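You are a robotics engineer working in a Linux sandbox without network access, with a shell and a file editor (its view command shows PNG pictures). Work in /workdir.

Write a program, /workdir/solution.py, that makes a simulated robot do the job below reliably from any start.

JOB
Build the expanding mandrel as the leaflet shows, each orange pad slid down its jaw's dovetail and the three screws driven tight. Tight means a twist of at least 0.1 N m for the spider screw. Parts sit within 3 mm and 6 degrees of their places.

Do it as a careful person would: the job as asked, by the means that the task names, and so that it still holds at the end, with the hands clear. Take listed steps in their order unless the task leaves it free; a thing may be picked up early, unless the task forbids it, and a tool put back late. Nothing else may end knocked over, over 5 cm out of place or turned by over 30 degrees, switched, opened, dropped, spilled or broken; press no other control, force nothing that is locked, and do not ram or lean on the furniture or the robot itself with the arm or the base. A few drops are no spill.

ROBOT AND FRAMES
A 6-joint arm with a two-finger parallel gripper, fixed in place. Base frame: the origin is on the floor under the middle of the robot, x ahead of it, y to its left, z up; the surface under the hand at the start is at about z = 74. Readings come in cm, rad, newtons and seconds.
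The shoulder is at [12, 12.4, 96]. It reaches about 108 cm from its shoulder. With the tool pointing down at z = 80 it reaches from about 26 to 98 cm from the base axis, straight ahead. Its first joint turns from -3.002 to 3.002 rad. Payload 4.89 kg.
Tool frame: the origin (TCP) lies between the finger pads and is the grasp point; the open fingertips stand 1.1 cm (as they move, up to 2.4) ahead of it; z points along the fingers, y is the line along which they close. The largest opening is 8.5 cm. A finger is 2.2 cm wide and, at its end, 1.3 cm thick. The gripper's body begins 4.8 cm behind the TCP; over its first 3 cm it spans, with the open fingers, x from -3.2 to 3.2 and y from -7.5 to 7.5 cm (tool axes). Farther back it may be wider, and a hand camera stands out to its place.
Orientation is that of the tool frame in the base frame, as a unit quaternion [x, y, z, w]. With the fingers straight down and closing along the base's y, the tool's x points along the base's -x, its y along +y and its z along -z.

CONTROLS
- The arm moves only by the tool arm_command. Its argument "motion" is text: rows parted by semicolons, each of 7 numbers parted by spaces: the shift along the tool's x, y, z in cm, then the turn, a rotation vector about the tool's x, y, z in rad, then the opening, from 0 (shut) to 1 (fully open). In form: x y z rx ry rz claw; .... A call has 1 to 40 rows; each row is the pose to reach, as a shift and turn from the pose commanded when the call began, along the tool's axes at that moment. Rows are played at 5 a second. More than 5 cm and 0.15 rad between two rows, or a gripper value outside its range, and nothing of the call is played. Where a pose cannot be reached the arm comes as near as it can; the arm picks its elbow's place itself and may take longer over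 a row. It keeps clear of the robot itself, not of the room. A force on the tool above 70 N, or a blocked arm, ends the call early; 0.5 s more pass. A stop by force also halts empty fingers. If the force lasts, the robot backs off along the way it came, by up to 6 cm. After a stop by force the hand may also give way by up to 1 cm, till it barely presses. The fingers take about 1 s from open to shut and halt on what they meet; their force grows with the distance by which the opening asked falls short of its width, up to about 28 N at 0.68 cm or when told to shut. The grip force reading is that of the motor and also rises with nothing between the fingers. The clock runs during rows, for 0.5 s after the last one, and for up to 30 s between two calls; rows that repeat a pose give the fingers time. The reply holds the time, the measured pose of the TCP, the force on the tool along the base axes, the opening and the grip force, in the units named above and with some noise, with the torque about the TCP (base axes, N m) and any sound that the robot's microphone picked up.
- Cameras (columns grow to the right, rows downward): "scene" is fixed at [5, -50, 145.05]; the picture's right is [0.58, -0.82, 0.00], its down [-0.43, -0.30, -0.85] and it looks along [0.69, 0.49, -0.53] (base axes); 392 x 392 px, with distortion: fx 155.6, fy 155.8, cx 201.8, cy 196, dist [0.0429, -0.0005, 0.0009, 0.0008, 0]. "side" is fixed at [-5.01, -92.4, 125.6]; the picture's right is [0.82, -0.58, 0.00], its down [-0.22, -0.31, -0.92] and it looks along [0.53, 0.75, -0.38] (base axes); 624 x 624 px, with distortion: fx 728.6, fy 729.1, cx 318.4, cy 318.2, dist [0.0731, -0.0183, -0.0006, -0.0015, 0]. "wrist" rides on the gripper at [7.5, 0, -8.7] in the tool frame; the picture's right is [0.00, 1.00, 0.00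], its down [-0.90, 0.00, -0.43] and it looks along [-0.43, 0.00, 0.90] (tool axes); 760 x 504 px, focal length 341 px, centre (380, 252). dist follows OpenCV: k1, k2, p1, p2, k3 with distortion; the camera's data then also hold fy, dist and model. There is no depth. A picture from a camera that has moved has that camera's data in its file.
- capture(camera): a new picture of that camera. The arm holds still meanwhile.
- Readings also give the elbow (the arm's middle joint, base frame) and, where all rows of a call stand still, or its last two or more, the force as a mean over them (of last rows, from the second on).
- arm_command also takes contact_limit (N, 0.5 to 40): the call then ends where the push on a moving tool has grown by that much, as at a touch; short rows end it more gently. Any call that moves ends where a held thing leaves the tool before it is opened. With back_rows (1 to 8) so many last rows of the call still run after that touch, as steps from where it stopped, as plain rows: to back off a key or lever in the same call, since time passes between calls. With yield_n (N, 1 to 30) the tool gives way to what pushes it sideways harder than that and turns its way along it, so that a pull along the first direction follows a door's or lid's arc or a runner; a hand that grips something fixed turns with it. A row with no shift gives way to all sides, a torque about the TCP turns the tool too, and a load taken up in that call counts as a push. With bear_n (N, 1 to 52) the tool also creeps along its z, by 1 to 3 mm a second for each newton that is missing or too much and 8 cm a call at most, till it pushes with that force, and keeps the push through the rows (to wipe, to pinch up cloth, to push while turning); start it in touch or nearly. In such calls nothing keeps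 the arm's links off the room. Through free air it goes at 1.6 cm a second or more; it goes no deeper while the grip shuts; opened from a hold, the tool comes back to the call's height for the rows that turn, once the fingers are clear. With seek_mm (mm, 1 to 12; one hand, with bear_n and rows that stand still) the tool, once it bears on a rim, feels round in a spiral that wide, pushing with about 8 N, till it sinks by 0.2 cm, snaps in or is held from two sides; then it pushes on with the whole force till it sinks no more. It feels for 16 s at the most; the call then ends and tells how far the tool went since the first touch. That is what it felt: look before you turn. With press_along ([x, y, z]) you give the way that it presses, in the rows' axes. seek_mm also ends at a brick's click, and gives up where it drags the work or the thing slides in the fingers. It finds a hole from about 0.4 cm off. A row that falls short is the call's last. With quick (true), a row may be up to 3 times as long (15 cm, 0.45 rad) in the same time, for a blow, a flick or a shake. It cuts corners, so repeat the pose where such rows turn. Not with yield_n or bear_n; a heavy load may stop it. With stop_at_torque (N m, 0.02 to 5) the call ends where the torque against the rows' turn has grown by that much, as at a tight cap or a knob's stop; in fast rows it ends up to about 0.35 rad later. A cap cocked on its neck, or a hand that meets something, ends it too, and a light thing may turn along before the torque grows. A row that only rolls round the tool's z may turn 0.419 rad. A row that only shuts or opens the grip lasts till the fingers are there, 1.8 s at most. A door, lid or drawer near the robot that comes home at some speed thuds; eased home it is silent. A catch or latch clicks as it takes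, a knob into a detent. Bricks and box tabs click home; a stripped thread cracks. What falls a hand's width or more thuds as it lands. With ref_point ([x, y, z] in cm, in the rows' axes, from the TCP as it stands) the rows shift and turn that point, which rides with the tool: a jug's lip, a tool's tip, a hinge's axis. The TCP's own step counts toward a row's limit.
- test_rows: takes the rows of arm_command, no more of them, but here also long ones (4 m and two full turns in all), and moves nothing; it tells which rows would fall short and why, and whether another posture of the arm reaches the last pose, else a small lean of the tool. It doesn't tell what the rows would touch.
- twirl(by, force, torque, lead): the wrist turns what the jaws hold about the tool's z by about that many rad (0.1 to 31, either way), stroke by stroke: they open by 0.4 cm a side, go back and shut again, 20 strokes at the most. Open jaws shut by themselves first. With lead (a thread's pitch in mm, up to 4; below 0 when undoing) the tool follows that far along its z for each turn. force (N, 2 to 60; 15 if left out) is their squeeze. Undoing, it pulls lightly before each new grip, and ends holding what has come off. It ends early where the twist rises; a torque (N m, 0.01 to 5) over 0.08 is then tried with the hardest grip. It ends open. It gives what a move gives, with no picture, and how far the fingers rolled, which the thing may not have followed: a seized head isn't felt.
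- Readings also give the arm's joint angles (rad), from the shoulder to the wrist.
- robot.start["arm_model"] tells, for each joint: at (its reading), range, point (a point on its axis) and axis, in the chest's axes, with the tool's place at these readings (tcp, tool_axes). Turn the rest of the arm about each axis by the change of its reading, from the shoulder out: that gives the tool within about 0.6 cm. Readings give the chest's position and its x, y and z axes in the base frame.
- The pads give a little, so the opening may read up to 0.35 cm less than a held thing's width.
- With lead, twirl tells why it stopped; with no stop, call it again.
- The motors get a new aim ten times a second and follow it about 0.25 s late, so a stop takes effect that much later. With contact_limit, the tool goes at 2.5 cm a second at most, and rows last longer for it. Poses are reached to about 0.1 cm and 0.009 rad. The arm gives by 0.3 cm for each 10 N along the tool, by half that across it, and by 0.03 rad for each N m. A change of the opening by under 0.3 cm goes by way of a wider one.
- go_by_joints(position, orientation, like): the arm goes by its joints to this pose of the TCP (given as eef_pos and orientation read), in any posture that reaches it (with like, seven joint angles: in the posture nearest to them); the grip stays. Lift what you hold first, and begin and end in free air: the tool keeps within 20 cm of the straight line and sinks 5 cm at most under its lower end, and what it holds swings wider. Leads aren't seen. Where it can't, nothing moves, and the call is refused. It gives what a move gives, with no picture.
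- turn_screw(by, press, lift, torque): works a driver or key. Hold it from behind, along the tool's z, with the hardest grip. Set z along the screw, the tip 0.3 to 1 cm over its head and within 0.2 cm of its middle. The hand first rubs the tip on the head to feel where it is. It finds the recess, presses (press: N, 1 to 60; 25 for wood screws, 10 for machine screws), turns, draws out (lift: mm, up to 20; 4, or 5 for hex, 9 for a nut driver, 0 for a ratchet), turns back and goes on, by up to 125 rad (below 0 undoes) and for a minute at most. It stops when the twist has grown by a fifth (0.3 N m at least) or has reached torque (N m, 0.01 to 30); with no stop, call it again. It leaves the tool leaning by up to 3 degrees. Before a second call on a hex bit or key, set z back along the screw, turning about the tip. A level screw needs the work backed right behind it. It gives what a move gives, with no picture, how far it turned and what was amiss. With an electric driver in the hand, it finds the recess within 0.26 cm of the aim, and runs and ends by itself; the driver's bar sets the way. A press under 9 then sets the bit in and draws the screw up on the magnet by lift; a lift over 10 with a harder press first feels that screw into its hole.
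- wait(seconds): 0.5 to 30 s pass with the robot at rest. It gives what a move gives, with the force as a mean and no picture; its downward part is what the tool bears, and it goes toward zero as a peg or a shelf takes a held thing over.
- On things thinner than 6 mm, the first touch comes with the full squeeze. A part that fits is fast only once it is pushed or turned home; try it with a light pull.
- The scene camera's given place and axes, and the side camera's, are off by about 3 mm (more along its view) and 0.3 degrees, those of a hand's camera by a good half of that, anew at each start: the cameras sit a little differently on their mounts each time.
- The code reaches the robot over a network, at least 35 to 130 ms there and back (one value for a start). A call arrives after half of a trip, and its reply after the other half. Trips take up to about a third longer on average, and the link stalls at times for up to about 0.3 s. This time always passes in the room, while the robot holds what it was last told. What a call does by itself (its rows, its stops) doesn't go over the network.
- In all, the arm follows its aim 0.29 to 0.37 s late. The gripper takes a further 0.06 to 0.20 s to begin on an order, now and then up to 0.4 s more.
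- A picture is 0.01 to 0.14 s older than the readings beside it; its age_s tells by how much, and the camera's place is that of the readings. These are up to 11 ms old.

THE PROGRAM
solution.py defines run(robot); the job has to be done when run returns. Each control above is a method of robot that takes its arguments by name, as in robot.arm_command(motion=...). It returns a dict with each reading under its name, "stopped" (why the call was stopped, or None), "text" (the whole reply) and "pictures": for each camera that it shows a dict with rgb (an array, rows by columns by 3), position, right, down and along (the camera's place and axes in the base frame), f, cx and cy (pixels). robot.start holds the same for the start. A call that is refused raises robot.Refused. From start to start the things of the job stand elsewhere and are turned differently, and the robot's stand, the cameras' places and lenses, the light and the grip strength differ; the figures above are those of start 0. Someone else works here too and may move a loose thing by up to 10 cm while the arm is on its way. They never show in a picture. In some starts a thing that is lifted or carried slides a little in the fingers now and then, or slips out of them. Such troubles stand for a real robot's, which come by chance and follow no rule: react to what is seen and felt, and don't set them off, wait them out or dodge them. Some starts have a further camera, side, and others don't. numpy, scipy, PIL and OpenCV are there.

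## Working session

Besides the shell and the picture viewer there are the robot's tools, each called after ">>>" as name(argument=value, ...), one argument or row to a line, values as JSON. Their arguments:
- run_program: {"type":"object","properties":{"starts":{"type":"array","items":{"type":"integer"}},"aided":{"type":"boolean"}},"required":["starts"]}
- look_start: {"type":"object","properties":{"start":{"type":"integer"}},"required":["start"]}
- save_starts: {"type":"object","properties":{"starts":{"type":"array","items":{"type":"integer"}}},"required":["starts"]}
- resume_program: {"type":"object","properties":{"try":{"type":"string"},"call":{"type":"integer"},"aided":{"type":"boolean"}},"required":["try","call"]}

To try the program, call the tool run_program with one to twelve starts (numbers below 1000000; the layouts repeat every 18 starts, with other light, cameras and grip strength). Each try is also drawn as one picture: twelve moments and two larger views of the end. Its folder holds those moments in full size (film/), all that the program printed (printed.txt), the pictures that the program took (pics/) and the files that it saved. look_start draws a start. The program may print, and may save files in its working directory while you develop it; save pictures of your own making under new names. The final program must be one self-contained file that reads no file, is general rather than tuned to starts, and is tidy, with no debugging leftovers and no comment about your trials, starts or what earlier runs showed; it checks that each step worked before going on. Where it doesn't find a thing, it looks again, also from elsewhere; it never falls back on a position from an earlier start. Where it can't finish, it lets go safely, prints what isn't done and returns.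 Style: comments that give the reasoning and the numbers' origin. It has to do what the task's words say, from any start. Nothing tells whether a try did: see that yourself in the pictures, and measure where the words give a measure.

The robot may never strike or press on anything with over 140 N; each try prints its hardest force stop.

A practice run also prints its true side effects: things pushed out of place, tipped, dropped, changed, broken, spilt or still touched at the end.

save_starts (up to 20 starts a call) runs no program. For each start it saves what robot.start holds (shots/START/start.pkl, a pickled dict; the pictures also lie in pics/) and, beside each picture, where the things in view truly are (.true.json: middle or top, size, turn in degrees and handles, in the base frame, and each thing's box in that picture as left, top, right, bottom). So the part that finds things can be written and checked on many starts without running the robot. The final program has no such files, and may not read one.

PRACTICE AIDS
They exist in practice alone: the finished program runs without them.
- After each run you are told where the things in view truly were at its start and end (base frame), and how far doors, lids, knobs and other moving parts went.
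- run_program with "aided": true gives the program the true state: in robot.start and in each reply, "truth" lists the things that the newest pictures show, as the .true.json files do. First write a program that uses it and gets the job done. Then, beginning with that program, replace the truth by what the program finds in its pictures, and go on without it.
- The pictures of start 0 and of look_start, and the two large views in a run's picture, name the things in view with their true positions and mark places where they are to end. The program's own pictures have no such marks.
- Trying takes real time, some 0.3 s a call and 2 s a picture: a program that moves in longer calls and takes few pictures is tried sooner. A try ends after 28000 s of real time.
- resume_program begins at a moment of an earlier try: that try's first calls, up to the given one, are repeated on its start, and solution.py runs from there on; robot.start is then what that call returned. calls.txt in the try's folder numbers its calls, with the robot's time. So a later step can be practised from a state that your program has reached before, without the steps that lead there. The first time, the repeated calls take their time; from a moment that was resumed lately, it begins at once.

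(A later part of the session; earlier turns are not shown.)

```bash
cd /workdir; cat src/20_vision.py
```

```text
# ---------------------------------------------------------------------------------------------
# Pictures, and models matched to them
# ---------------------------------------------------------------------------------------------

ON_TABLE = np.eye(6)[:, [0, 1, 5]]  # of shift and turn, what is open to a thing that lies flat


def camera_pose(picture):
    axes = np.column_stack([picture['right'], picture['down'], picture['along']])
    return pose(picture['position'], Rotation.from_matrix(axes).as_matrix())


class Camera:
    """The wrist camera's lens at a pose. `free` marks the pixels that the hand doesn't hide."""

    def __init__(self, picture, frame, free=None):
        self.f, self.centre = picture['f'], np.array([picture['cx'], picture['cy']])
        self.size, self.free = np.array(picture['rgb'].shape[1::-1]), free
        self.position, self.axes = frame[:3, 3], frame[:3, :3]

    def project(self, points):
        local = (points - self.position) @ self.axes
        return self.centre + self.f * local[..., :2] / np.maximum(local[..., 2:], 0.5)

    def rays(self, pixels):
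        flat = (np.asarray(pixels, float) - self.centre) / self.f
        return np.concatenate([flat, np.ones_like(flat[..., :1])], -1) @ self.axes.T

    def on_plane(self, pixels, z):
        rays = self.rays(pixels)
        return self.position + rays * (z - self.position[2]) / np.minimum(rays[..., 2:], -0.05)

    def shows(self, points):
        """Which points fall on free pixels; those at the border are not free."""
        pixels = np.clip(self.project(points), 0, self.size - 1).astype(int)
        return self.free[pixels[..., 1], pixels[..., 0]]

    def scale(self, points):
        """Pixels to the cm at these points."""
        return self.f / np.maximum(np.linalg.norm(points - self.position, axis=-1), 1.0)

    def pixel_grid(self, step=1):
        return np.dstack(np.meshgrid(*[np.arange(step / 2, n, step) for n in self.size]))

    def unhidden(self, hand):
        """The pixels that are more than 8 px from the hand and 4 px from the border."""
        pixels = self.pixel_grid(4)
        plane = hand.cast(self.position, self.rays(pixels.reshape(-1, 2)))[1]
        free = cv2.erode(np.uint8(plane.reshape(pixels.shape[:2]) < 0), np.ones((5, 5)))
        free[[0, -1]] = free[:, [0, -1]] = 0
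        return cv2.resize(free, tuple(map(int, self.size)), interpolation=cv2.INTER_NEAREST) > 0


def log_colours(rgb):
    """Lightness, warmth (red against blue) and greenness. As logs, they only shift with the light."""
    red, green, blue = np.log(cv2.GaussianBlur(np.float32(rgb), (0, 0), 0.8) + 4).transpose(2, 0, 1)
    return green, red - blue, green - (red + blue) / 2


def bench_tint(picture):
    """The bench's warmth: it is the warmest plain area that fills 4 % of a picture from above."""
    light, warm, green = (image[::10, ::10].ravel() for image in log_colours(picture['rgb']))
    warm = warm[(light > 3.9) & (abs(green) < 0.1)]
    alike = (abs(warm - warm[:, None]) < 0.04).sum(1)
    warmest = warm[alike >= min(0.04 * len(light), alike.max())].max()
    return warm[np.argmax(alike * (abs(warm - warmest) < 0.1))]


class View(Camera):
    """A wrist picture with its camera, and its pixels sorted into colour classes."""

    def __init__(self, picture, free, mount_error, tint):
        self.given = camera_pose(picture)
        super().__init__(picture, self.given, free)
        self.correct(mount_error)
        self.rgb = cv2.GaussianBlur(picture['rgb'].astype(np.float32), (0, 0), 0.5)
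        classes = self._sort_colours(*log_colours(picture['rgb']), tint)
        self.classes = {name: mask & free for name, mask in classes.items()}

    def correct(self, mount_error):
        """Allow for the shift and turn by which the camera sits off its given place."""
        frame = self.given @ pose(mount_error[:3], turn(mount_error[3:]))
        self.position, self.axes = frame[:3, 3], frame[:3, :3]

    def _sort_colours(self, light, warm, green, tint):
        """Colours are taken against the table's own, so the camera's cast drops out."""
        tan = (abs(warm - tint) < 0.09) & (abs(green) < 0.1) & (light > 3.7) & self.free

        def against_table(values, usual):
            """The values less those of the table nearby; lamps tint it unevenly."""
            typical = np.median(values[tan]) if tan.mean() > 0.01 else usual
            small = [cv2.GaussianBlur(cv2.resize(a.astype(np.float32), None, fx=1 / 8, fy=1 / 8,
                                                 interpolation=cv2.INTER_AREA), (0, 0), 5)
                     for a in ((values - typical) * tan, tan)]
            return values - typical - cv2.resize(small[0] / (small[1] + 0.02), values.shape[::-1])

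        lit = self.rgb.max(2) > 23  # darker pixels are too grainy to have a colour
        warm, green = against_table(warm, tint), against_table(green, 0.0)
        self.warm, self.light = warm, against_table(light, np.median(light))
        # The spring is hollow and open between its coils, so its outline is filled in.
        coils = cv2.morphologyEx(np.uint8((green > 0.16) & (warm < 0.1) & lit), cv2.MORPH_CLOSE,
                                 np.ones((5, 5)))
        for outline in cv2.findContours(coils, cv2.RETR_EXTERNAL, cv2.CHAIN_APPROX_SIMPLE)[0]:
            cv2.fillConvexPoly(coils, cv2.convexHull(outline), 1)
        plain = coils == 0
        # Typical warmth against the table: steel -0.3, spider -0.8, pads 1.2, the block 0.4.
        return {
            'table': plain & (abs(warm) < 0.1) & (abs(green) < 0.05) & (abs(self.light + 0.1) < 0.6),
            'grey': plain & (warm < -0.11) & (warm > -0.6) & (abs(green) < 0.13),
            'blue': (warm < -0.55) & (green < 0.15) & (self.light > -0.5),
            'green': ~plain,
            'orange': (warm > 0.6) & (green < -0.05),
            'wood': (warm > 0.15) & (warm < 0.9) & (green > -0.05) & (green < 0.16) & lit,
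            'yellow': (warm > 0.7) & (green > 0.16) & lit,
        }

    @staticmethod
    def sample(image, pixels, method=cv2.INTER_LINEAR):
        grid = (pixels - 0.5).astype(np.float32).reshape(len(pixels), -1, 2)
        values = cv2.remap(np.asarray(image, np.float32), grid, None, method)
        return values.reshape(pixels.shape[:-1] + image.shape[2:])

    def cover(self, things, margin=0.0):
        """The pixels that the things cover, with a margin in cm."""
        mask = np.zeros(self.rgb.shape[:2], np.uint8)
        for thing in things:
            width = max(1, round(2 * margin * self.scale(thing.middle)))
            for corners in thing.shape.solids:
                pixels = np.clip(self.project(apply(thing.pose, corners)) - 0.5, -8000, 8000)
                outline = cv2.convexHull(np.round(pixels).astype(np.int32))
                cv2.fillConvexPoly(mask, outline, 1)
                cv2.polylines(mask, [outline], True, 1, min(width, 60))
        return mask > 0


def seen_edges(view, thing, others=()):
    """Points and directions on those edges of the thing that this view shows plainly."""
    shape = thing.shape
    points, along = apply(thing.pose, shape.edges[:, :3]), shape.edges[:, 3:] @ thing.pose[:3, :3].T
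    keep = view.shows(points) & ~hidden((thing, *others), view.position, points)
    points, along, is_mark = points[keep], along[keep], shape.is_mark[keep]
    pixels = view.project(points)
    tangent = view.project(points + 0.01 * along) - pixels
    normal = unit(tangent[:, ::-1] * (-1, 1))
    # An edge is plain if it bounds the coloured area, or parts two faces that are both 3 px wide.
    probes = pixels + np.array([-3, -0.4, 0.4, 3])[:, None, None] * normal
    plane = thing.cast(view.position, view.rays(probes.reshape(-1, 2)))[1].reshape(4, -1)
    face, coloured = np.where(plane < 0, -1, shape.faces[plane]), thing.shows_colour(plane)
    wide = (face[0] == face[1]) & (face[2] == face[3]) & (face[1] != face[2])
    bounds = (coloured[0] == coloured[1]) & (coloured[2] == coloured[3]) & (coloured[1] != coloured[2])
    keep = (wide | bounds | is_mark) & (np.linalg.norm(tangent, axis=1) > 0.003 * view.scale(thing.middle))
    return points[keep], normal[keep], (bounds | is_mark)[keep]


def match_edges(view, points, normal, reach):
    """How many px along its normal the picture's edge lies from each point, and how strong."""
    offsets = np.arange(-reach - 0.5, reach + 0.51, 0.25)
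    side = normal[:, ::-1] * (-1, 1)
    pixels = (view.project(points)[:, None, None] + offsets[:, None, None] * normal[:, None, None]
              + np.array([-1, 0, 1])[:, None] * side[:, None, None])
    profile = view.sample(view.rgb, pixels, cv2.INTER_CUBIC).mean(2)
    slope, offsets = np.linalg.norm(profile[:, 4:] - profile[:, :-4], axis=2), offsets[2:-2]
    before, here, after = slope[:, :-2], slope[:, 1:-1], slope[:, 2:]
    peaks = here * (here >= before) * (here > after) * np.exp(-(offsets[1:-1] / reach) ** 2)
    best = np.arange(len(points)), peaks.argmax(1)
    before, here, after = before[best], here[best], after[best]
    between = np.clip((before - after) / np.minimum(2 * (before + after - 2 * here), -1e-6), -1, 1)
    # Grain makes steps of up to 4 grey levels a pixel; from 20 on an edge counts in full.
    strength = np.clip((here - 4) / 16, 0, 1) * (peaks[best] > 0)
    return offsets[1:-1][best[1]] + 0.25 * between, strength


def edge_equations(view, thing, reach, others):
    """Misses in px, their weights, and their rates with a motion of the thing or the camera."""
    points, normal, sure = seen_edges(view, thing, others)
    if not len(points):
        return np.zeros(0), np.zeros(0), np.zeros((0, 6)), np.zeros((0, 6)), np.zeros(0)
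    miss, strength = match_edges(view, points, normal, reach)
    local = (points - view.position) @ view.axes
    rate = np.column_stack([normal, -(normal * local[:, :2]).sum(1) / local[:, 2]])
    rate *= view.f / local[:, 2:]
    world = rate @ view.axes.T
    worth = np.where(sure, 1.0, 0.35)
    return (miss, strength * worth, np.hstack([world, np.cross(points - thing.middle, world)]),
            -np.hstack([rate, np.cross(local, rate)]), worth)


def robust_solve(rates, miss, weight, reach, stiffness, offset=0.0):
    """Least squares that discount outliers; `stiffness` holds `offset` + result near zero."""
    step = np.zeros(rates.shape[1])
    for k in range(8):
        spread = max(0.35, reach / (1 + k))
        trust = weight / (1 + ((miss - rates @ step) / spread) ** 2)
        step = np.linalg.solve(rates.T @ (rates * trust[:, None]) + np.diag(stiffness),
                               rates.T @ (trust * miss) - stiffness * offset)
    return step


def moved(thing, motion):
    """The thing's pose after a shift and a turn about its middle."""
    return pose(thing.middle + motion[:3], turn(motion[3:])) @ shifted(thing.pose, -thing.middle)


def all_equations(views, thing, reach, others):
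    return map(np.concatenate, zip(*[edge_equations(view, thing, reach, others) for view in views]))


def fit(views, thing, reach, others=(), freedom=ON_TABLE):
    """Move the thing, by about `reach` cm at most, onto the edges that the pictures show.

    Returns the share of its edges that are then borne out.
    """
    wide = max(2.0, reach * max(view.scale(thing.middle) for view in views))
    for px in (wide, max(2.0, wide * 0.6), max(1.5, wide * 0.3), 1.5):
        miss, weight, rates, _, worth = all_equations(views, thing, px, others)
        if len(miss) < 8:
            return 0.0
        step = robust_solve(rates @ freedom, miss, weight, px, np.full(freedom.shape[1], 20.0))
        thing.pose = moved(thing, freedom @ step)
    return (weight * (abs(miss - rates @ freedom @ step) < 1)).sum() / worth.sum()


def calibrate(views, base, others, error):
    """The camera's mounting error, with the base's pose, from views of it from several sides."""
    # The mount is good to about 2 mm and 0.2 degrees; an edge to about 1 px.
    stiffness = np.r_[np.ones(3), np.full(3, 1 / 0.2 ** 2), np.full(3, 1 / 0.0035 ** 2)]
    for px in (7, 5, 3, 2, 1.5, 1.5):
        miss, weight, rates, camera, _ = all_equations(views, base, px, others)
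        step = robust_solve(np.hstack([rates @ ON_TABLE, camera]), miss, weight, px, stiffness,
                            np.r_[np.zeros(3), error])
        base.pose, error = moved(base, ON_TABLE @ step[:3]), error + step[3:]
        for view in views:
            view.correct(error)
    return error


def plane_grid(middle, half, count):
    """A square of points on the level through `middle`; rows run along y, columns along x."""
    steps = np.linspace(-half, half, count)
    return middle + steps[None, :, None] * EX + steps[:, None, None] * EY


def footprint(view, thing, grid):
    """Where on the grid the thing appears at all, and where it is sure to show its colour."""
    plane = thing.cast(view.position, grid.reshape(-1, 3) - view.position)[1].reshape(grid.shape[:2])
    return plane >= 0, thing.shows_colour(plane), plane


def agreement(view, thing, evidence):
    """Of the area where the thing should show its colour, the shares that bear it out, that speak
    against it and that can't tell (evidence 1, -1 and 0); and that colour's share round about."""
    grid = plane_grid(thing.middle, thing.shape.radius * 1.3 + 0.3, 44)
    whole, sure, _ = footprint(view, thing, grid)
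    seen = view.sample(evidence, view.project(grid), cv2.INTER_NEAREST)
    inner, outer = (cv2.dilate(whole.astype(np.uint8), np.ones((n, n))) > 0 for n in (3, 7))
    return [part[area].sum() / max(area.sum(), 1) for part, area in (
        (seen == 1, sure), (seen == -1, sure), (seen == 0, sure), (seen == 1, outer & ~inner))]


def unevenness(view, thing, grid, known):
    """How much the picture's colour varies within each face of the thing, and round it."""
    plane = footprint(view, thing, grid)[2]
    face = np.where(plane < 0, 0, thing.shape.faces[plane] + 1)[known]
    pixels = view.project(grid)
    total = 0.0
    for image, weight in ((view.light, 1.0), (view.warm, 3.0)):
        values = view.sample(image, pixels)[known]
        means = np.bincount(face, values) / np.maximum(np.bincount(face), 1)
        total += weight * abs(values - means[face]).mean()
    return total


def search(view, kind, near, span, evidence, others=()):
    """The pose on the table, within `span` of a point, in which that kind best explains the view.

    Every way of lying and every turn is slid over the colour evidence; the best few are fitted
    to the edges, and the one whose faces then part the picture most cleanly is returned.
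    """
    shape = SHAPES[kind]
    cell, size = shape.radius / 13, 16
    spread = int(np.ceil(span / cell))
    candidates = []
    for rest, lying in enumerate(shape.rests):
        height = TABLE + apply(lying, shape.middle)[2]
        middle = np.array([*near[:2], height])
        grid = plane_grid(middle, size * cell, 2 * size + 1)
        area = view.project(plane_grid(middle, (size + spread) * cell, 2 * (size + spread) + 1))
        seen = view.sample(evidence, area)
        period = shape.spin if abs(lying[2, 2]) > 0.99 else 2 * np.pi
        for yaw in np.arange(0, max(period, 0.1), np.pi / 18):
            thing = Thing(kind, level(0, 0, TABLE, yaw) @ lying, rest)
            thing.pose = shifted(thing.pose, middle - thing.middle)
            whole, sure, _ = footprint(view, thing, grid)
            band = (cv2.dilate(whole.astype(np.uint8), np.ones((5, 5))) > 0) & ~whole
            gain = np.float32(sure + 0.6 * (whole & ~sure) - 0.5 * band)
            score = (cv2.matchTemplate(np.maximum(seen, 0), gain, cv2.TM_CCORR)
                     + cv2.matchTemplate(np.minimum(seen, 0), np.float32(sure), cv2.TM_CCORR))
            _, best, _, (i, j) = cv2.minMaxLoc(score)
            thing.pose = shifted(thing.pose, np.array([i - spread, j - spread, 0]) * cell)
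            candidates.append((best, thing))
    candidates.sort(key=lambda c: -c[0])
    top, distinct = candidates[0][0], []
    for score, thing in candidates:
        if score > 0.7 * top and len(distinct) < 10 and not any(
                t.rest == thing.rest and angle_between(t.pose, thing.pose) < 0.45
                for t in distinct):
            distinct.append(thing)
    if not distinct:
        return None, 0.0
    grid = plane_grid(distinct[0].middle, shape.radius * 1.2, 64)
    known = view.sample(abs(evidence), view.project(grid), cv2.INTER_NEAREST) == 1
    if known.sum() < 200:
        return None, 0.0
    support = np.array([fit([view], thing, 2 * cell, others) for thing in distinct])
    uneven = np.array([unevenness(view, thing, grid, known) for thing in distinct])
    # Parts are laid out upright, so another way of lying has to do clearly better.
    merit = support - 2 * np.log(uneven) - [0.15 * (thing.rest > 0) for thing in distinct]
    return distinct[merit.argmax()], support[merit.argmax()]
```

```bash
cd /workdir; cat src/30_world.py src/40_arm.py
```

```text
# ---------------------------------------------------------------------------------------------
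# What is known of the bench
# ---------------------------------------------------------------------------------------------

PARTS = {'spring': 1, 'jaw': 6, 'pad': 6, 'cone': 1, 'spider': 1, 'screw': 3}  # in leaflet order

# For a patch of colour: the kinds that it may be, by the radius in cm of a circle that fits in.
SUSPECTS = (('grey', 'cone', 2.6, 7), ('grey', 'jaw', 0.8, 4), ('grey', 'strip', 1.1, 2.6),
            ('grey', 'screw', 0.25, 1), ('orange', 'pad', 0.5, 4), ('blue', 'spider', 0.9, 3),
            ('green', 'spring', 0.6, 2.5))

CELLS = plane_grid(np.array([0, 0, TABLE]), 130, 261)  # a map of the bench in cells of 1 cm


def largest_patch(mask):
    count, labels, stats, _ = cv2.connectedComponentsWithStats(np.uint8(mask))
    return labels == 1 + stats[1:, cv2.CC_STAT_AREA].argmax() if count > 1 else mask


def opened(mask, size):
    """The mask without whatever is narrower than `size`."""
    return cv2.morphologyEx(np.uint8(mask), cv2.MORPH_OPEN, np.ones((size, size))) > 0


class World:
    """The bench top, the fixed things on it, the parts that are fitted and those still loose."""

    def __init__(self):
        self.fixed, self.fitted, self.loose = {}, [], []
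        self.bare = np.zeros(CELLS.shape[:2], bool)  # cells that were seen to be bench top
        self.inset = np.zeros(CELLS.shape[:2], np.float32)  # a cell's distance from the edge
        self.sight = np.zeros(CELLS.shape[:2])  # the best px to the cm at which a cell was seen

    def things(self, but=()):
        return [t for t in (*self.fixed.values(), *self.fitted, *self.loose) if t not in but]

    def missing(self):
        known = [thing.kind for thing in self.fitted + self.loose]
        return [kind for kind, count in PARTS.items() if known.count(kind) < count]

    def add(self, thing):
        if thing.kind == 'driver':
            self.fixed['driver'] = thing
        else:
            self.loose.append(thing)

    def remove(self, thing):
        if thing.kind == 'driver':
            del self.fixed['driver']
        else:
            self.loose.remove(thing)

    def doubt(self, point, radius):
        """Count the bench round a point as not yet seen."""
        self.sight[np.linalg.norm(CELLS[..., :2] - point[:2], axis=2) < radius] = 0

    def room_left(self):
        """Each cell's distance from the nearest thing."""
        free = np.ones(self.bare.shape, np.uint8)
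        for thing in self.things():
            for corners in thing.shape.solids:
                cells = np.round(apply(thing.pose, corners)[:, :2] - CELLS[0, 0, :2])
                cv2.fillConvexPoly(free, cv2.convexHull(np.int32(cells)), 0)
        return cv2.distanceTransform(free, cv2.DIST_L2, 3)

    def inset_at(self, points):
        return View.sample(self.inset, points[..., :2] - CELLS[0, 0, :2] + 0.5)

    def map_bench(self, view):
        self.bare |= view.sample(view.classes['table'], view.project(CELLS)) > 0.9
        cells = np.argwhere(largest_patch(opened(self.bare, 3)))[:, ::-1]
        top = np.zeros(self.bare.shape, np.uint8)
        if len(cells):
            cv2.fillConvexPoly(top, cv2.convexHull(np.int32(cells)), 1)
        self.inset = cv2.distanceTransform(top, cv2.DIST_L2, 3)

    def evidence(self, view, colour, but=()):
        """For each pixel: 1 where it has that colour, -1 on bare bench, and -0.01 on anything else;
        but 0 off the bench and where a known thing may account for that colour."""
        on_bench = self.inset_at(view.on_plane(view.pixel_grid(4), TABLE)) > 1
        on_bench = cv2.resize(np.uint8(on_bench), view.free.shape[::-1]) > 0
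        # Any thing may glint grey; the leaflet and the driver have many colours.
        alike = [thing for thing in self.things(but) if colour in ('grey', thing.shape.colour)
                 or thing.kind in ('leaflet', 'driver')]
        values = np.select([view.classes[colour], view.classes['table']], [1, -1], -0.01)
        return np.float32(values * (view.free & on_bench & ~view.cover(alike, 0.25)))

    def match(self, view, kind, near, span, evidence, but=()):
        """A thing of that kind near a point and its merit, if the view bears one out."""
        thing, support = search(view, kind, near, span, evidence, self.things(but))
        if thing is None:
            return None, 0.0
        share, against, masked, spill = agreement(view, thing, evidence)
        thing.sight = view.scale(thing.middle) * share * min(1.0, support + 0.3)
        merit = support + share - 2 * spill  # 1.15 or more for parts, under 1 for slivers of edges
        sound = merit > 1.05 and min(share, support) > 0.3 and against < 0.25 * (1 - masked)
        return (thing, merit - against) if sound else (None, 0.0)

    def find_fixed(self, views, kind, least_radius):
        """The best match of a large thing in any of the views."""
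        found = [(None, 0.0)]
        for view in views:
            evidence = self.evidence(view, SHAPES[kind].colour)
            found += [self.match(view, kind, middle, radius, evidence)
                      for middle, radius in self.patches(view, evidence > 0, 2)
                      if radius > least_radius]
        return max(found, key=lambda match: match[1])[0]

    @staticmethod
    def patches(view, mask, limit):
        """Middle and radius of the largest circles that fit into the mask, one after another.

        The caller may clear more of the mask between two of them.
        """
        for _ in range(limit):
            depth = cv2.distanceTransform(
                cv2.morphologyEx(np.uint8(mask), cv2.MORPH_CLOSE, np.ones((3, 3))), cv2.DIST_L2, 3)
            _, px, _, pixel = cv2.minMaxLoc(depth)
            if px < 2.5:
                return
            middle = view.on_plane(np.add(pixel, 0.5), TABLE + 1.5)
            mask &= cv2.circle(np.ones(mask.shape, np.uint8), pixel, int(1.5 * px) + 1, 0, -1) > 0
            yield middle, px / view.scale(middle)

    def add_base(self, views):
        """Find the base's round plate; how it is turned is left for closer views."""
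        plate = self.find_fixed(views, 'plate', 6)
        if plate is not None:
            self.fixed['base'] = Thing('base', plate.pose)
        return plate is not None

    def turn_base(self, views):
        """Turn the base till its posts match, and then by thirds till its dark blue lugs do."""
        base = self.fixed['base']

        def edges_met(frame):
            miss, weight, *_ = all_equations(views, base.at(frame), 3.0, ())
            return weight[abs(miss) < 2].sum()

        def lug_warmth(frame):
            lugs = [apply(end, box(-0.7, 0.7, 11, 12.3, 0.5, 0.5)) for end in spins(frame, 2)]
            return max(np.median([view.sample(view.warm, view.project(lug)).mean()
                                  for view in views if view.shows(lug).all()] or [0]) for lug in lugs)

        base.pose = min(spins(max(spins(base.pose, 150)[:50], key=edges_met), 3), key=lug_warmth)

    def add_holder(self, views):
        """Find the block; the driver stands in it with its bit 0.5 cm over the bench."""
        holder = self.find_fixed(views, 'holder', 1.5)
        if holder is not None:
            self.fixed.update(holder=holder, driver=Thing('driver', shifted(holder.pose, 0.5 * UP)))
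        return holder is not None

    def add_leaflet(self, views):
        """The leaflet is the one large stretch of the bench that no view shows bare."""
        covered = ~self.bare & (self.inset > 1) & (self.room_left() > 2)
        cells = CELLS[largest_patch(opened(covered, 4))][:, :2]
        if len(cells) < 120:
            return
        corners = cv2.boxPoints(cv2.minAreaRect(np.float32(cells))).astype(float)
        sides = sorted(zip(corners, np.roll(corners, 1, 0)), key=lambda s: -np.hypot(*(s[0] - s[1])))
        foot = min((np.mean(side, 0) for side in sides[:2]), key=np.linalg.norm)
        back = corners.mean(0) - foot
        leaflet = Thing('leaflet', level(*foot, TABLE, np.arctan2(back[1], back[0])))
        fit(views, leaflet, 2.5, self.things())
        self.fixed.update(leaflet=leaflet, wall=Thing('wall', leaflet.pose))

    def see(self, view):
        """Bring the list of loose things up to date with a picture."""
        for thing in list(self.loose):
            self._review(view, thing)
        for colour in dict.fromkeys(suspect[0] for suspect in SUSPECTS):
            self._discover(view, colour)
        self.map_bench(view)
        cells = (self.inset > 0) & view.shows(CELLS)
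        cells[cells] = ~hidden(self.things(), view.position, CELLS[cells] + UP)
        self.sight[cells] = np.maximum(self.sight[cells], view.scale(CELLS[cells]))

    def _review(self, view, thing):
        """Forget a thing that has gone; measure it again if this view is clearly better."""
        if not view.shows(thing.middle):
            return
        evidence = self.evidence(view, thing.shape.colour, [thing])
        share, against, _, _ = agreement(view, thing, evidence)
        sight = view.scale(thing.middle) * share
        if against > 0.35 and view.scale(thing.middle) > 0.4 * thing.sight:
            self.loose.remove(thing)
        elif sight > 1.35 * thing.sight:
            better = self.match(view, thing.kind, thing.middle, 1.0, evidence, [thing])[0]
            if better is not None and better.sight > thing.sight:
                thing.pose, thing.rest, thing.sight = better.pose, better.rest, better.sight

    def _discover(self, view, colour):
        evidence = self.evidence(view, colour)
        mask = evidence > 0
        for middle, radius in self.patches(view, mask, 12):
            found = [self.match(view, kind, middle, 0.5 + 0.6 * SHAPES[kind].radius, evidence)
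                     for shade, kind, low, high in SUSPECTS
                     if shade == colour and low < radius < high and view.scale(middle) > 6]
            thing = max(found, key=lambda match: match[1], default=(None,))[0]
            if thing is not None and self._admit(thing):
                evidence = self.evidence(view, colour)
                mask &= evidence > 0

    def _admit(self, thing):
        """Two things can't share a place: the larger or the better seen one is believed."""
        points = apply(thing.pose, thing.shape.skeleton)
        rivals = [other for other in self.things()
                  if other.shape.clearance(apply(inverse(other.pose), points)).min() < -0.4
                  or thing.shape.clearance(apply(inverse(thing.pose), [other.middle]))[0] < 0]
        if any(other not in self.loose
               or other.sight * other.shape.radius > thing.sight * thing.shape.radius
               for other in rivals):
            return False
        self.loose = [other for other in self.loose if other not in rivals] + [thing]
        return True


# ---------------------------------------------------------------------------------------------
# The arm
# ---------------------------------------------------------------------------------------------

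# Link lengths, as robot.start['arm_model'] gives them.
UPPER_ARM, FOREARM, SIDESTEP, WRIST_LINK, TOOL_LENGTH = 42.5, 39.22, 13.33, 10.0, 24.2
TOUCH = 3.0  # a push that is well over the sensor's noise and doesn't shift a part in the fingers


class Stopped(Exception):
    """A move through free air has ended early."""


class Arm:
    """Kinematics and moves. Rows count from the commanded pose, so that is kept as `aim`."""

    def __init__(self, robot):
        self.robot, model = robot, robot.start['arm_model']
        self.shoulder = np.add(robot.start['chest position'], model['point'][0])
        self.limits = np.delete(model['range'], 2, axis=0) + (0.06, -0.06)  # entry 2 is no joint
        self._read(robot.start)
        self.aim, self.opening = self.tool, FULLY_OPEN

    def _read(self, reply):
        self.reply, self.gap = reply, reply['finger_gap']
        self.tool = pose(reply['eef_pos'], Rotation.from_quat(reply['orientation']).as_matrix())

    def posture(self, tool):
        """The six joint angles for a pose and points along the links; None if out of reach."""
        x, z = tool[:3, 0], tool[:3, 2]
        wrist = tool[:3, 3] - TOOL_LENGTH * z - self.shoulder
        swing = np.arctan2(wrist[1], wrist[0]) - np.arcsin(min(1, SIDESTEP / np.hypot(*wrist[:2])))
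        out, side = turn(swing * UP).T[:2]
        link = unit(np.cross(z, side))
        end = wrist - WRIST_LINK * link - SIDESTEP * side
        span = np.linalg.norm(end)
        # Folded tighter the arm meets itself; near full stretch or a straight wrist it is unsteady.
        if not 17 < span < UPPER_ARM + FOREARM - 0.3 or abs(z @ side) > 0.97 \
                or min(wrist @ out, (wrist + TOOL_LENGTH * z) @ out) < 24:
            return None
        bend = np.arccos((span ** 2 - UPPER_ARM ** 2 - FOREARM ** 2) / (2 * UPPER_ARM * FOREARM))
        lean = np.arctan2(end @ out, end[2]) - np.arcsin(FOREARM * np.sin(bend) / span)
        angles = np.array([swing, lean, bend, lean + bend + np.arctan2(link[2], link @ out),
                           np.arccos(z @ side), np.arctan2(np.cross(x, link) @ z, -link @ x)])
        if ((angles < self.limits[:, 0]) | (angles > self.limits[:, 1])).any():
            return None
        elbow = UPPER_ARM * (np.sin(lean) * out + np.cos(lean) * UP)
        joints = np.array([elbow, end, end + SIDESTEP * side, wrist, wrist + 6 * z])
        share = np.linspace(0, 1, 8)[:, None, None]
        return angles, (joints[:-1] + share * np.diff(joints, axis=0)).reshape(-1, 3) + self.shoulder

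    def stance(self, tool):
        """Bearing and radius about the first joint, height, yaw and pitch of a pose."""
        x, y = tool[:2, 3] - self.shoulder[:2]
        return np.array([np.arctan2(y, x), np.hypot(x, y), tool[2, 3], *tool_angles(tool)])

    def tool_at(self, bearing, radius, height, yaw, pitch):
        x, y = self.shoulder[:2] + radius * np.array([np.cos(bearing), np.sin(bearing)])
        return pose((x, y, height), tool_axes(yaw, pitch))

    def sweep(self, start, goal, step):
        """Poses from one to the other, the way round that the last joint's range allows."""
        a, b = self.stance(start), self.stance(goal)
        rolls = [wrap(s[0] + np.pi - s[3] - np.arcsin(SIDESTEP / s[1])) for s in (a, b)]
        change = b - a
        change[3] += 2 * np.pi * np.round((change[0] - rolls[1] + rolls[0] - change[3]) / (2 * np.pi))
        length = np.linalg.norm(change[:3] * (max(a[1], b[1]), 1, 1))
        count = int(max(length / step, np.hypot(*change[3:]) * 31 / step)) + 1  # 4.3 cm: 0.14 rad
        return [self.tool_at(*(a + change * k / count)) for k in range(1, count)] + [goal]

    def _rows(self, poses):
        steps = [inverse(self.aim) @ frame for frame in poses]
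        return '; '.join(' '.join(f'{value:.6f}' for value in (
            *step[:3, 3], *turn_vector(step[:3, :3]), self.opening / FULLY_OPEN)) for step in steps)

    def play(self, poses, **options):
        """One call through these poses. True if it ran to its end."""
        start = self.aim
        self._read(self.robot.arm_command(motion=self._rows(poses), **options))
        stopped = self.reply['stopped'] or ''
        if "row's line" in stopped:  # at a touch, the aim stays on the line that it was following
            way = unit(poses[-1][:3, 3] - start[:3, 3])
            self.aim = shifted(start, way * (way @ (self.tool[:3, 3] - start[:3, 3])))
        elif stopped or 'out of reach' in self.reply['text']:
            self.aim = self.tool
        else:
            self.aim = poses[-1]
            return True
        return False

    def travel(self, corners):
        """Through free air, with a rest of 0.4 s at each corner, or the arm's lag would cut it."""
        poses = [frame for start, corner in zip([self.aim] + corners, corners)
                 for frame in self.sweep(start, corner, 4.3) + [corner] * 2][:-1]
        while poses:
            # A call has up to 40 rows, and its turns must stay short of half a turn.
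            count = next((k for k, frame in enumerate(poses[:40])
                          if angle_between(self.aim, frame) > 2.8), 40)
            if not self.play(poses[:count]):
                raise Stopped(self.reply['stopped'] or 'out of reach')
            del poses[:count]

    def slide(self, goal, step, force=None):
        """A short straight move, ended by a push of `force`. True if it got there."""
        while True:
            way = goal[:3, 3] - self.aim[:3, 3]
            count = int(np.linalg.norm(way) / step) + 1
            poses = [shifted(goal, way * (k / count - 1)) for k in range(1, min(count, 39) + 1)]
            if not self.play(poses + poses[-1:], **({'contact_limit': force} if force else {})):
                return False
            if count <= 39:
                return True

    def rise(self, height):
        return self.slide(shifted(self.aim, max(height, 0) * UP), 0.8)

    def come_down(self, goal, tolerance=0.05):
        """Straight down onto a pose from above it. False if something is touched on the way.

        Friction leaves the arm up to 0.3 cm off after a long move but under 0.1 cm after a short
        one, so the error is steered out over a series of short steps.
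        """
        top = self.aim[2, 3] - goal[2, 3]
        heights = [height for height in (top - 0.4, top - 0.8) if height > 0.7] + [0.4] * int(top > 0.5)
        for index, height in enumerate(heights + [0, 0.2, 0, 0.2, 0]):
            if index and height and distance(self.tool, goal) < tolerance:
                continue
            if index:
                error = turn_vector(self.tool[:3, :3] @ self.aim[:3, :3].T)
                self.aim = pose(0.3 * self.aim[:3, 3] + 0.7 * self.tool[:3, 3],
                                turn(0.5 * error) @ self.aim[:3, :3])
            drop = self.aim[2, 3] - goal[2, 3] - height
            if not self.slide(shifted(goal, height * UP), 0.35 if drop > 1 else 0.15, TOUCH):
                return False
            if height == 0 and distance(self.tool, goal) < tolerance:
                break
        return True

    def grip(self, opening):
        """Set the fingers, and return the gap at which they come to rest."""
        self.opening = float(np.clip(opening, 0, FULLY_OPEN))
        self.play([self.aim] * 4)
        return self.gap

    def drive(self, tip, force, torque):
        """Push down along a vertical through `tip` for 7 s. True if the twist has ended it.

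        The stop is armed against the rows' turn, so they creep clockwise by 1 mrad each.
        """
        down = -self.aim[2, :3]
        rows = '; '.join(' '.join(f'{value:.6f}' for value in (0, 0, 0, *(0.001 * k * down), 0))
                         for k in range(1, 37))
        self._read(self.robot.arm_command(
            motion=rows, bear_n=force, stop_at_torque=torque, press_along=down.tolist(),
            ref_point=apply(inverse(self.tool), tip).tolist()))
        self.aim = self.tool
        return bool(self.reply['stopped'])
```

```bash
cd /workdir; cat src/50_plan.py src/dev.py build.sh
```

```text
# ---------------------------------------------------------------------------------------------
# Planning paths and grasps
# ---------------------------------------------------------------------------------------------

# A way to pinch a thing, in its own frame. The fingers close along `axis` (None: any line across
# its z) on `spot`, which lies `bite` behind their tips; no tip may go lower than `floor` over
# what the thing stands on. Only an `exact` pinch leaves it known well enough to be fitted.
Pinch = namedtuple('Pinch', 'axis width spot bite floor exact')
PINCHES = {
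    'spring': [Pinch(None, 2.4, (0, 0, 1.2), 0.4, 0.15, True)],
    # A jaw's exact pinch is shallow, or the gripper's outer links would land on the posts.
    'jaw': [Pinch(EY, 2.4, (-0.15, 0, 3.55), 0.6, 0.15, True),
            Pinch(EY, 2.4, (-0.2, 0, 2.4), 0.9, 0.15, False),
            Pinch(EX, 4.1, (0, 0, 2.6), 0.5, 0.15, False)],
    'pad': [Pinch(EY, 4.2, (-0.1, 0, 2.4), 0.8, 0.15, True),
            Pinch(EX, 2.0, (0, 0, 2.1), 0.8, 0.15, False)],
    'cone': [Pinch(None, 3.55, (0, 0, 3.2), 0.7, 2.45, True)],
    'spider': [Pinch(None, 3.5, (0, 0, 1.35), 0.6, EYE + 0.15, True)],
    'screw': [Pinch(None, 1.08, (0, 0, 1.6), 0.35, 0.08, True)],
    'driver': [Pinch(EY, 4.15, (0, 0, 18.5), 1.4, 0, True)],  # on its black patches
}

PITCHES = np.r_[-12:-5:1.5, -4:5, 6:13:1.5] / 10

# `held` is the thing in the tool's frame once the fingers have shut.
Grasp = namedtuple('Grasp', 'cost tool opening width held')
Plan = namedtuple('Plan', 'thing grasp places')


def grasps(thing, exact, facing):
    """All ways to take hold of a thing, the plainest first: fingers down, square on, wide open."""
    found, axes, stand = [], thing.pose[:3, :3], apply(thing.pose, thing.shape.corners)[:, 2].min()
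    for pinch in PINCHES[thing.kind]:
        if pinch.axis is None and abs(axes[2, 2]) > 0.9:
            lines = [(yaw, 0.0) for yaw in np.arange(24) * np.pi / 12]
        else:
            line = unit(np.cross(UP, axes[:, 2])) if pinch.axis is None else axes @ pinch.axis
            if abs(line[2]) > 0.3 or exact and not pinch.exact:
                continue
            # Fingers that close a little askew swing the thing square, which widens the choice.
            lines = list(product(np.arctan2(line[0], -line[1]) + np.array([0, np.pi]),
                                 (0.0,) if exact else np.arange(-2, 3) * 0.25))
        spot = apply(thing.pose, pinch.spot)
        for (yaw, skew), pitch in product(lines, PITCHES):
            frame, reach = tool_axes(yaw + skew, pitch), tip_depth(pinch.width) - pinch.bite
            squared = pose(spot, turn(skew * UP)) @ shifted(thing.pose, -spot)
            for aside in (0.0, -0.55, 0.55):
                tool = pose(spot - frame @ (aside, 0, reach), frame)
                lowest = apply(tool, (np.sign(-frame[2, 0]) * 1.1, 0, reach + pinch.bite))[2]
                tool = shifted(tool, max(0.0, stand + pinch.floor - lowest) * UP)
                x, _, z = apply(inverse(tool), spot)
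                if abs(x) < 0.85 and z < reach + pinch.bite - 0.2:  # the spot is still on the pads
                    cost = (2 * abs(pitch) + 4 * abs(skew) + abs(aside) + 0.5 * (pinch.axis is EX)
                            + 0.05 * abs(wrap(yaw - facing)))
                    held = thing.at(inverse(tool) @ squared)
                    found += [Grasp(cost + extra, tool, pinch.width + slack + 4 * abs(skew),
                                    pinch.width, held) for slack, extra in ((1.3, 0), (0.6, 0.7))]
    return sorted(found, key=lambda grasp: grasp.cost)


class Room:
    """Tells how much room the hand, what it holds and the arm have among things and a floor."""

    def __init__(self, arm, things, floor=TABLE):
        self.arm, self.things, self.floor = arm, things, floor
        self.points = [apply(thing.pose, thing.shape.skeleton) for thing in things]
        self.low = np.array([points.min(0) for points in self.points]).reshape(-1, 3)
        self.high = np.array([points.max(0) for points in self.points]).reshape(-1, 3)

    def _near(self, points, reach):
        """Pairs of a thing's number and those of the points that come within reach of its box."""
        close = ((points.min(0) < self.high + reach) & (points.max(0) > self.low - reach)).all(1)
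        for k in np.flatnonzero(close):
            near = ((points < self.high[k] + reach) & (points > self.low[k] - reach)).all(1)
            yield k, points[near]

    def _depth(self, k, points):
        thing = self.things[k]
        return thing.shape.clearance(apply(inverse(thing.pose), points)).min(initial=np.inf)

    def clearance(self, tool, opening, held=None, enough=1.5):
        """The least gap, up to `enough`; below zero if something is hit or out of reach."""
        posture = self.arm.posture(tool)
        if posture is None:
            return -1.0
        links, girth = posture[1], 6.0  # the joints' housings have a radius of up to 5.5 cm
        least = min(enough, links[:, 2].min() - TABLE - girth,
                    *[self._depth(k, near) - girth for k, near in self._near(links, girth + enough)])
        bodies = [(tool, hand_shape(round(min(opening, FULLY_OPEN), 1)))]
        for frame, shape in bodies + ([(tool @ held.pose, held.shape)] if held else []):
            points = apply(frame, shape.skeleton)
            # The fingertips are meant to come down to the bench; nothing else is.
            tips = shape.skeleton[:, 2] > (0.4 if shape is bodies[0][1] else np.inf)
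            least = min(least, (points[:, 2] + 0.5 * tips).min() - self.floor)
            for k, near in self._near(points, enough):
                if least < 0:
                    break
                local = apply(inverse(frame), self.points[k])
                local = local[((local > shape.corners.min(0) - least)
                               & (local < shape.corners.max(0) + least)).all(1)]
                least = min(least, self._depth(k, near), shape.clearance(local).min(initial=np.inf))
        return least

    def way_down(self, tool, opening, least):
        """The hand's clearance on the last 6 cm straight down to a pose, given up under `least`."""
        room = 1.0
        for height in np.arange(0, 6.1, 1.0):
            room = min(room, self.clearance(shifted(tool, height * UP), opening, None, room))
            if room < least:
                break
        return room

    def hover(self, tool, opening, held=None):
        """The lowest pose straight over this one that has ample room, or else the roomiest."""
        best, most = tool, -1.0
        for height in np.arange(1.5, 20, 0.75):
            above = shifted(tool, height * UP)
            room = self.clearance(above, opening, held)
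            if room > most + 0.1:
                best, most = above, room
            if most > 1.3 or self.arm.posture(above) is None:
                break
        return best

    def _is_free(self, corners, opening, held, margin):
        for start, goal in zip(corners, corners[1:]):
            poses = self.arm.sweep(start, goal, 1.5)
            postures = [self.arm.posture(frame) for frame in poses]
            if any(posture is None for posture in postures) or abs(
                    np.diff([posture[0] for posture in postures], axis=0)).max(initial=0) > 0.35:
                return False
            if any(self.clearance(frame, opening, held, margin) < margin for frame in poses):
                return False
        return True

    def _raised(self, tool, height, inward, upright):
        """The pose at a travel height, drawn in toward the robot as far as the reach demands."""
        bearing, radius, z, yaw, pitch = self.arm.stance(tool)
        for closer in np.arange(inward, 50, 2.0):
            raised = self.arm.tool_at(bearing, max(radius - closer, 38), max(z, height), yaw,
                                      0 if upright else pitch)
            if self.arm.posture(raised) is not None:
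                return raised
        return tool

    def _over(self, start, goal, is_free):
        """Up, across and down, as low as may be so that a slip does little harm."""
        for inward, height in product((0, 15), np.arange(TABLE + 6, TABLE + 46, 3.0)):
            corners = [start, self._raised(start, height, 0, False)]
            if inward:
                corners += [self._raised(frame, height, inward, True) for frame in (start, goal)]
            corners += [self._raised(goal, height, 0, False), goal]
            if is_free(corners):
                return corners
        return None

    def _way_out(self, tool, is_free):
        """Out of a tight spot toward the robot, by a best-first search in small steps."""
        origin, steps = self.arm.stance(tool), np.array([0.04, 3, 3, 0.3, 0.15])
        queue, tried = [(0.0, 0, (0,) * 5, [tool])], set()
        while queue and len(tried) < 600:
            _, _, node, corners = heapq.heappop(queue)
            if node not in tried and (tried.add(node) or is_free(corners[-2:])):
                if origin[1] + steps[1] * node[1] < 58:  # nearer than driver and leaflet
                    return corners
                for k, move in enumerate(np.vstack([np.eye(5, dtype=int), -np.eye(5, dtype=int)])):
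                    new = node + move
                    heapq.heappush(queue, (new[1] + 0.3 * abs(new).sum(), 10 * len(tried) + k, tuple(new),
                                           corners + [self.arm.tool_at(*(origin + steps * new))]))
        return None

    def route(self, start, goal, opening, held=None):
        """The corners of a free path; None if there is none."""
        def is_free(path):
            return self._is_free(path, opening, held, margin)

        ends = min(self.clearance(frame, opening, held) for frame in (start, goal))
        margin = np.clip(ends - 0.2, 0.1, 1.2)
        corners = self._over(start, goal, is_free)
        if corners is None:
            margin = min(margin, 0.6)
            back = self._way_out(goal, is_free)
            out = back and self._way_out(start, is_free)
            across = out and self._over(out[-1], back[-1], is_free)
            if not across:
                return None
            corners, rest = [start], out + across + back[::-1]
            while rest:  # cut out the corners that aren't needed
                k = next((k for k in range(min(len(rest) - 1, 8), 0, -1)
                          if is_free([corners[-1], rest[k]])), 0)
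                corners, rest = corners + [rest[k]], rest[k + 1:]
        return [b for a, b in zip(corners, corners[1:]) if abs(a - b).max() > 0.02] or [goal]


def plan_move(arm, things, thing, choices, exact):
    """The plainest grasp with which a thing can be taken to one place out of each choice.

    A place is a pose of the thing. The first plan with 0.45 cm of room round the fingers is
    taken; failing that, the roomiest with 0.12 cm, which is what pictures and arm are good to.
    """
    others = Room(arm, [other for other in things if other is not thing])
    itself, best, most = Room(arm, [thing]), None, 0.12
    for grasp in grasps(thing, exact, tool_angles(arm.aim)[0]):
        if most > 0.45 or best and grasp.cost > best.grasp.cost + 1.5:
            break
        room = others.way_down(grasp.tool, grasp.opening, most)
        if room > most and itself.way_down(grasp.tool, grasp.opening, 0.1) >= 0.1:
            places = [best_place(others, grasp, places) for places in choices]
            if all(place is not None for place in places):
                best, most = Plan(thing, grasp, places), room + 0.05
    return best


def best_place(room, grasp, places):
    """Of the places with room for the hand, that with least tilt, stretch and roll of the wrist."""
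    options, roll = [], room.arm.posture(grasp.tool)[0][5]
    for place in places:
        tool = place @ inverse(grasp.held.pose)
        posture = room.arm.posture(tool) if abs(tool[2, 1]) < 0.02 else None
        if posture is not None:
            bend, new_roll = posture[0][[2, 5]]
            options.append((6 * tool[2, 2] - 3 * min(bend, 0.6) + abs(new_roll - roll) / 3
                            + 5 * max(abs(new_roll) - 2.7, 0), place, tool))
    options.sort(key=lambda option: option[0])
    return next((place for _, place, tool in options[:12]
                 if room.way_down(tool, release_gap(grasp), 0.03) >= 0.03), None)


def release_gap(grasp):
    """Enough to let go; the fingers then still pass between a jaw and the posts."""
    return grasp.width + 0.45




# ======================= DEV HOOKS (not in the final program) =======================
import pickle as _pk, time as _tm, traceback as _tb
np.set_printoptions(suppress=True, precision=2, linewidth=200)
_LOG = open('log.txt', 'w'); _S = {'n': 0, 'depth': 0, 'job': None, 'truth': None}
def _log(*a):
    j = _S['job']; print('%5.0f' % (j.arm.reply['t'] if j else 0), ' ' * _S['depth'], *a, file=_LOG, flush=True)
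def _yaw(p): return np.degrees(np.arctan2(p[1, 0], p[0, 0]))
def _fmt(x):
    if isinstance(x, Thing): return '<%s %s y%.1f r%d s%.0f>' % (x.kind, x.pose[:3, 3], _yaw(x.pose), x.rest, x.sight)
    if isinstance(x, Plan): return 'Plan(%s cost%.1f open%.1f pitch%.1f)' % (x.thing.kind, x.grasp.cost, x.grasp.opening, tool_angles(x.grasp.tool)[1])
    if isinstance(x, np.ndarray) and x.shape == (4, 4): return '%s' % x[:3, 3]
    if isinstance(x, View): return 'pic%d' % x.n
    if isinstance(x, (bool, np.bool_, str, float, int, type(None))): return '%.2f' % x if isinstance(x, float) else str(x)
    return '.'
def _wrap(cls, name, before=True):
    f = getattr(cls, name)
    def g(self, *a, **k):
        if before: _log('>', name, *map(_fmt, a))
        _S['depth'] += 1
        try: r = f(self, *a, **k)
        finally: _S['depth'] -= 1
        _log('<', name, *([] if before else map(_fmt, a)), '=', _fmt(r)); return r
    setattr(cls, name, g)
for _n in ('try_part', 'search_bench', 'plan_detour', 'set_down', 'recover', 'drive'): _wrap(Job, _n)
for _n in ('examine', 'take', 'is_in_place', 'insert', 'confirm', 'press_home'): _wrap(Job, _n, False)
def _state(w): return {'fixed': [(k, t.pose.copy()) for k, t in w.fixed.items()], 'fitted': [(t.kind, t.pose.copy()) for t in w.fitted],
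                       'loose': [(t.kind, t.pose.copy(), t.rest, t.sight) for t in w.loose], 'bare': np.packbits(w.bare)}
def _picture(self):
    r = self.robot.capture(camera='wrist'); p = r['pictures']['wrist']; _S['n'] += 1; _S['truth'] = r.get('truth')
    if self.tint is None: self.tint = bench_tint(p)
    _pk.dump({'picture': dict(p, rgb=cv2.imencode('.png', p['rgb'])[1]), 'truth': r.get('truth'), 'gap': self.arm.gap, 'tool': self.arm.tool, 'error': self.mount_error, 'tint': self.tint, 'world': _state(self.world),
              'held': self.held and (self.held.held.kind, self.held.held.pose)}, open('p%03d.pkl' % _S['n'], 'wb'))
    v = View(p, self.free_pixels(self.arm.gap), self.mount_error, self.tint); v.n = _S['n']; _log('pic', v.n, self.arm.tool[:3, 3], np.array(tool_angles(self.arm.tool))); return v
Job.picture = _picture
_play = Arm.play
_LIMIT = 1900
def _p(self, poses, **o):
    if self.reply['t'] - self.robot.start['t'] > _LIMIT: raise RuntimeError('dev time limit')
    r = _play(self, poses, **o); rep = self.reply
    extra = [l for l in rep['text'].split('\n') if 'reach' in l or 'sound' in l or 'heard' in l]
    if not r or extra: _log('stop', self.tool[:3, 3], 'goal', poses[-1][:3, 3], rep['contact_force'], 'gap', self.gap, (rep['stopped'] or '')[:(22 if "row's line" in (rep['stopped'] or '') else 150)], extra or '')
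    return r
Arm.play = _p
_drive = Arm.drive
def _d(self, *a):
    r = _drive(self, *a); _log('drove', self.tool[:3, 3], self.reply['contact_force'], self.reply['ft_torque'], self.reply['stopped'], [l for l in self.reply['text'].split('\n') if 'sound' in l or 'heard' in l]); return r
Arm.drive = _d
_see = World.see
def _s(self, view):
    old = {id(t): _fmt(t) for t in self.loose}; t0 = _tm.process_time(); _see(self, view); new = {id(t): _fmt(t) for t in self.loose}
    _log('see %.1fs' % (_tm.process_time() - t0), *['+' + s for k, s in new.items() if k not in old], *['-' + s for k, s in old.items() if k not in new])
World.see = _s
_fit = fit
def fit(view, thing, *a, **k):
    import sys
    p = thing.pose; r = _fit(view, thing, *a, **k); who = sys._getframe(1).f_code.co_name
    if who not in ('search', '<listcomp>', 'see_in_hand'): _log('fit', who, _fmt(thing), 'moved', thing.pose[:3, 3] - p[:3, 3], '%.1fdeg' % np.degrees(angle_between(p, thing.pose)), 'sup %.2f' % r)
    return r
_pm = plan_move
def plan_move(arm, things, thing, choices, exact):
    t0 = _tm.process_time(); r = _pm(arm, things, thing, choices, exact); _log('plan', _fmt(thing), _fmt(r), '%.1fs' % (_tm.process_time() - t0)); return r
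_ff = Job.find_fixtures
def _f(self):
    _ff(self); _log('fixtures', self.mount_error * (1, 1, 1, 1e3, 1e3, 1e3), *map(_fmt, self.world.fixed.values()))
Job.find_fixtures = _f
_route = Room.route
def _r(self, *a):
    t0 = _tm.process_time(); r = _route(self, *a); dt = _tm.process_time() - t0
    if r is None or dt > 1.5: _log('route', a[0][:3, 3], a[1][:3, 3], r and len(r), '%.1fs' % dt)
    return r
Room.route = _r
_init = Job.__init__
def _i(self, robot): _init(self, robot); _S['job'] = self
Job.__init__ = _i
_run = run
def run(robot):
    try: _run(robot)
    except Exception: _log(_tb.format_exc()); print(_tb.format_exc()[-600:])
    j = _S['job']; _log('end cpu %.0f' % _tm.process_time(), j.mount_error * (1, 1, 1, 1e3, 1e3, 1e3), *map(_fmt, j.world.things())); _LOG.close()
#!/bin/sh
cd /workdir; cat src/[0-8]*.py > solution.py; [ "$1" = dev ] && cat src/dev.py >> solution.py; python3 -c "import ast;ast.parse(open('solution.py').read())"; wc -l solution.py
```

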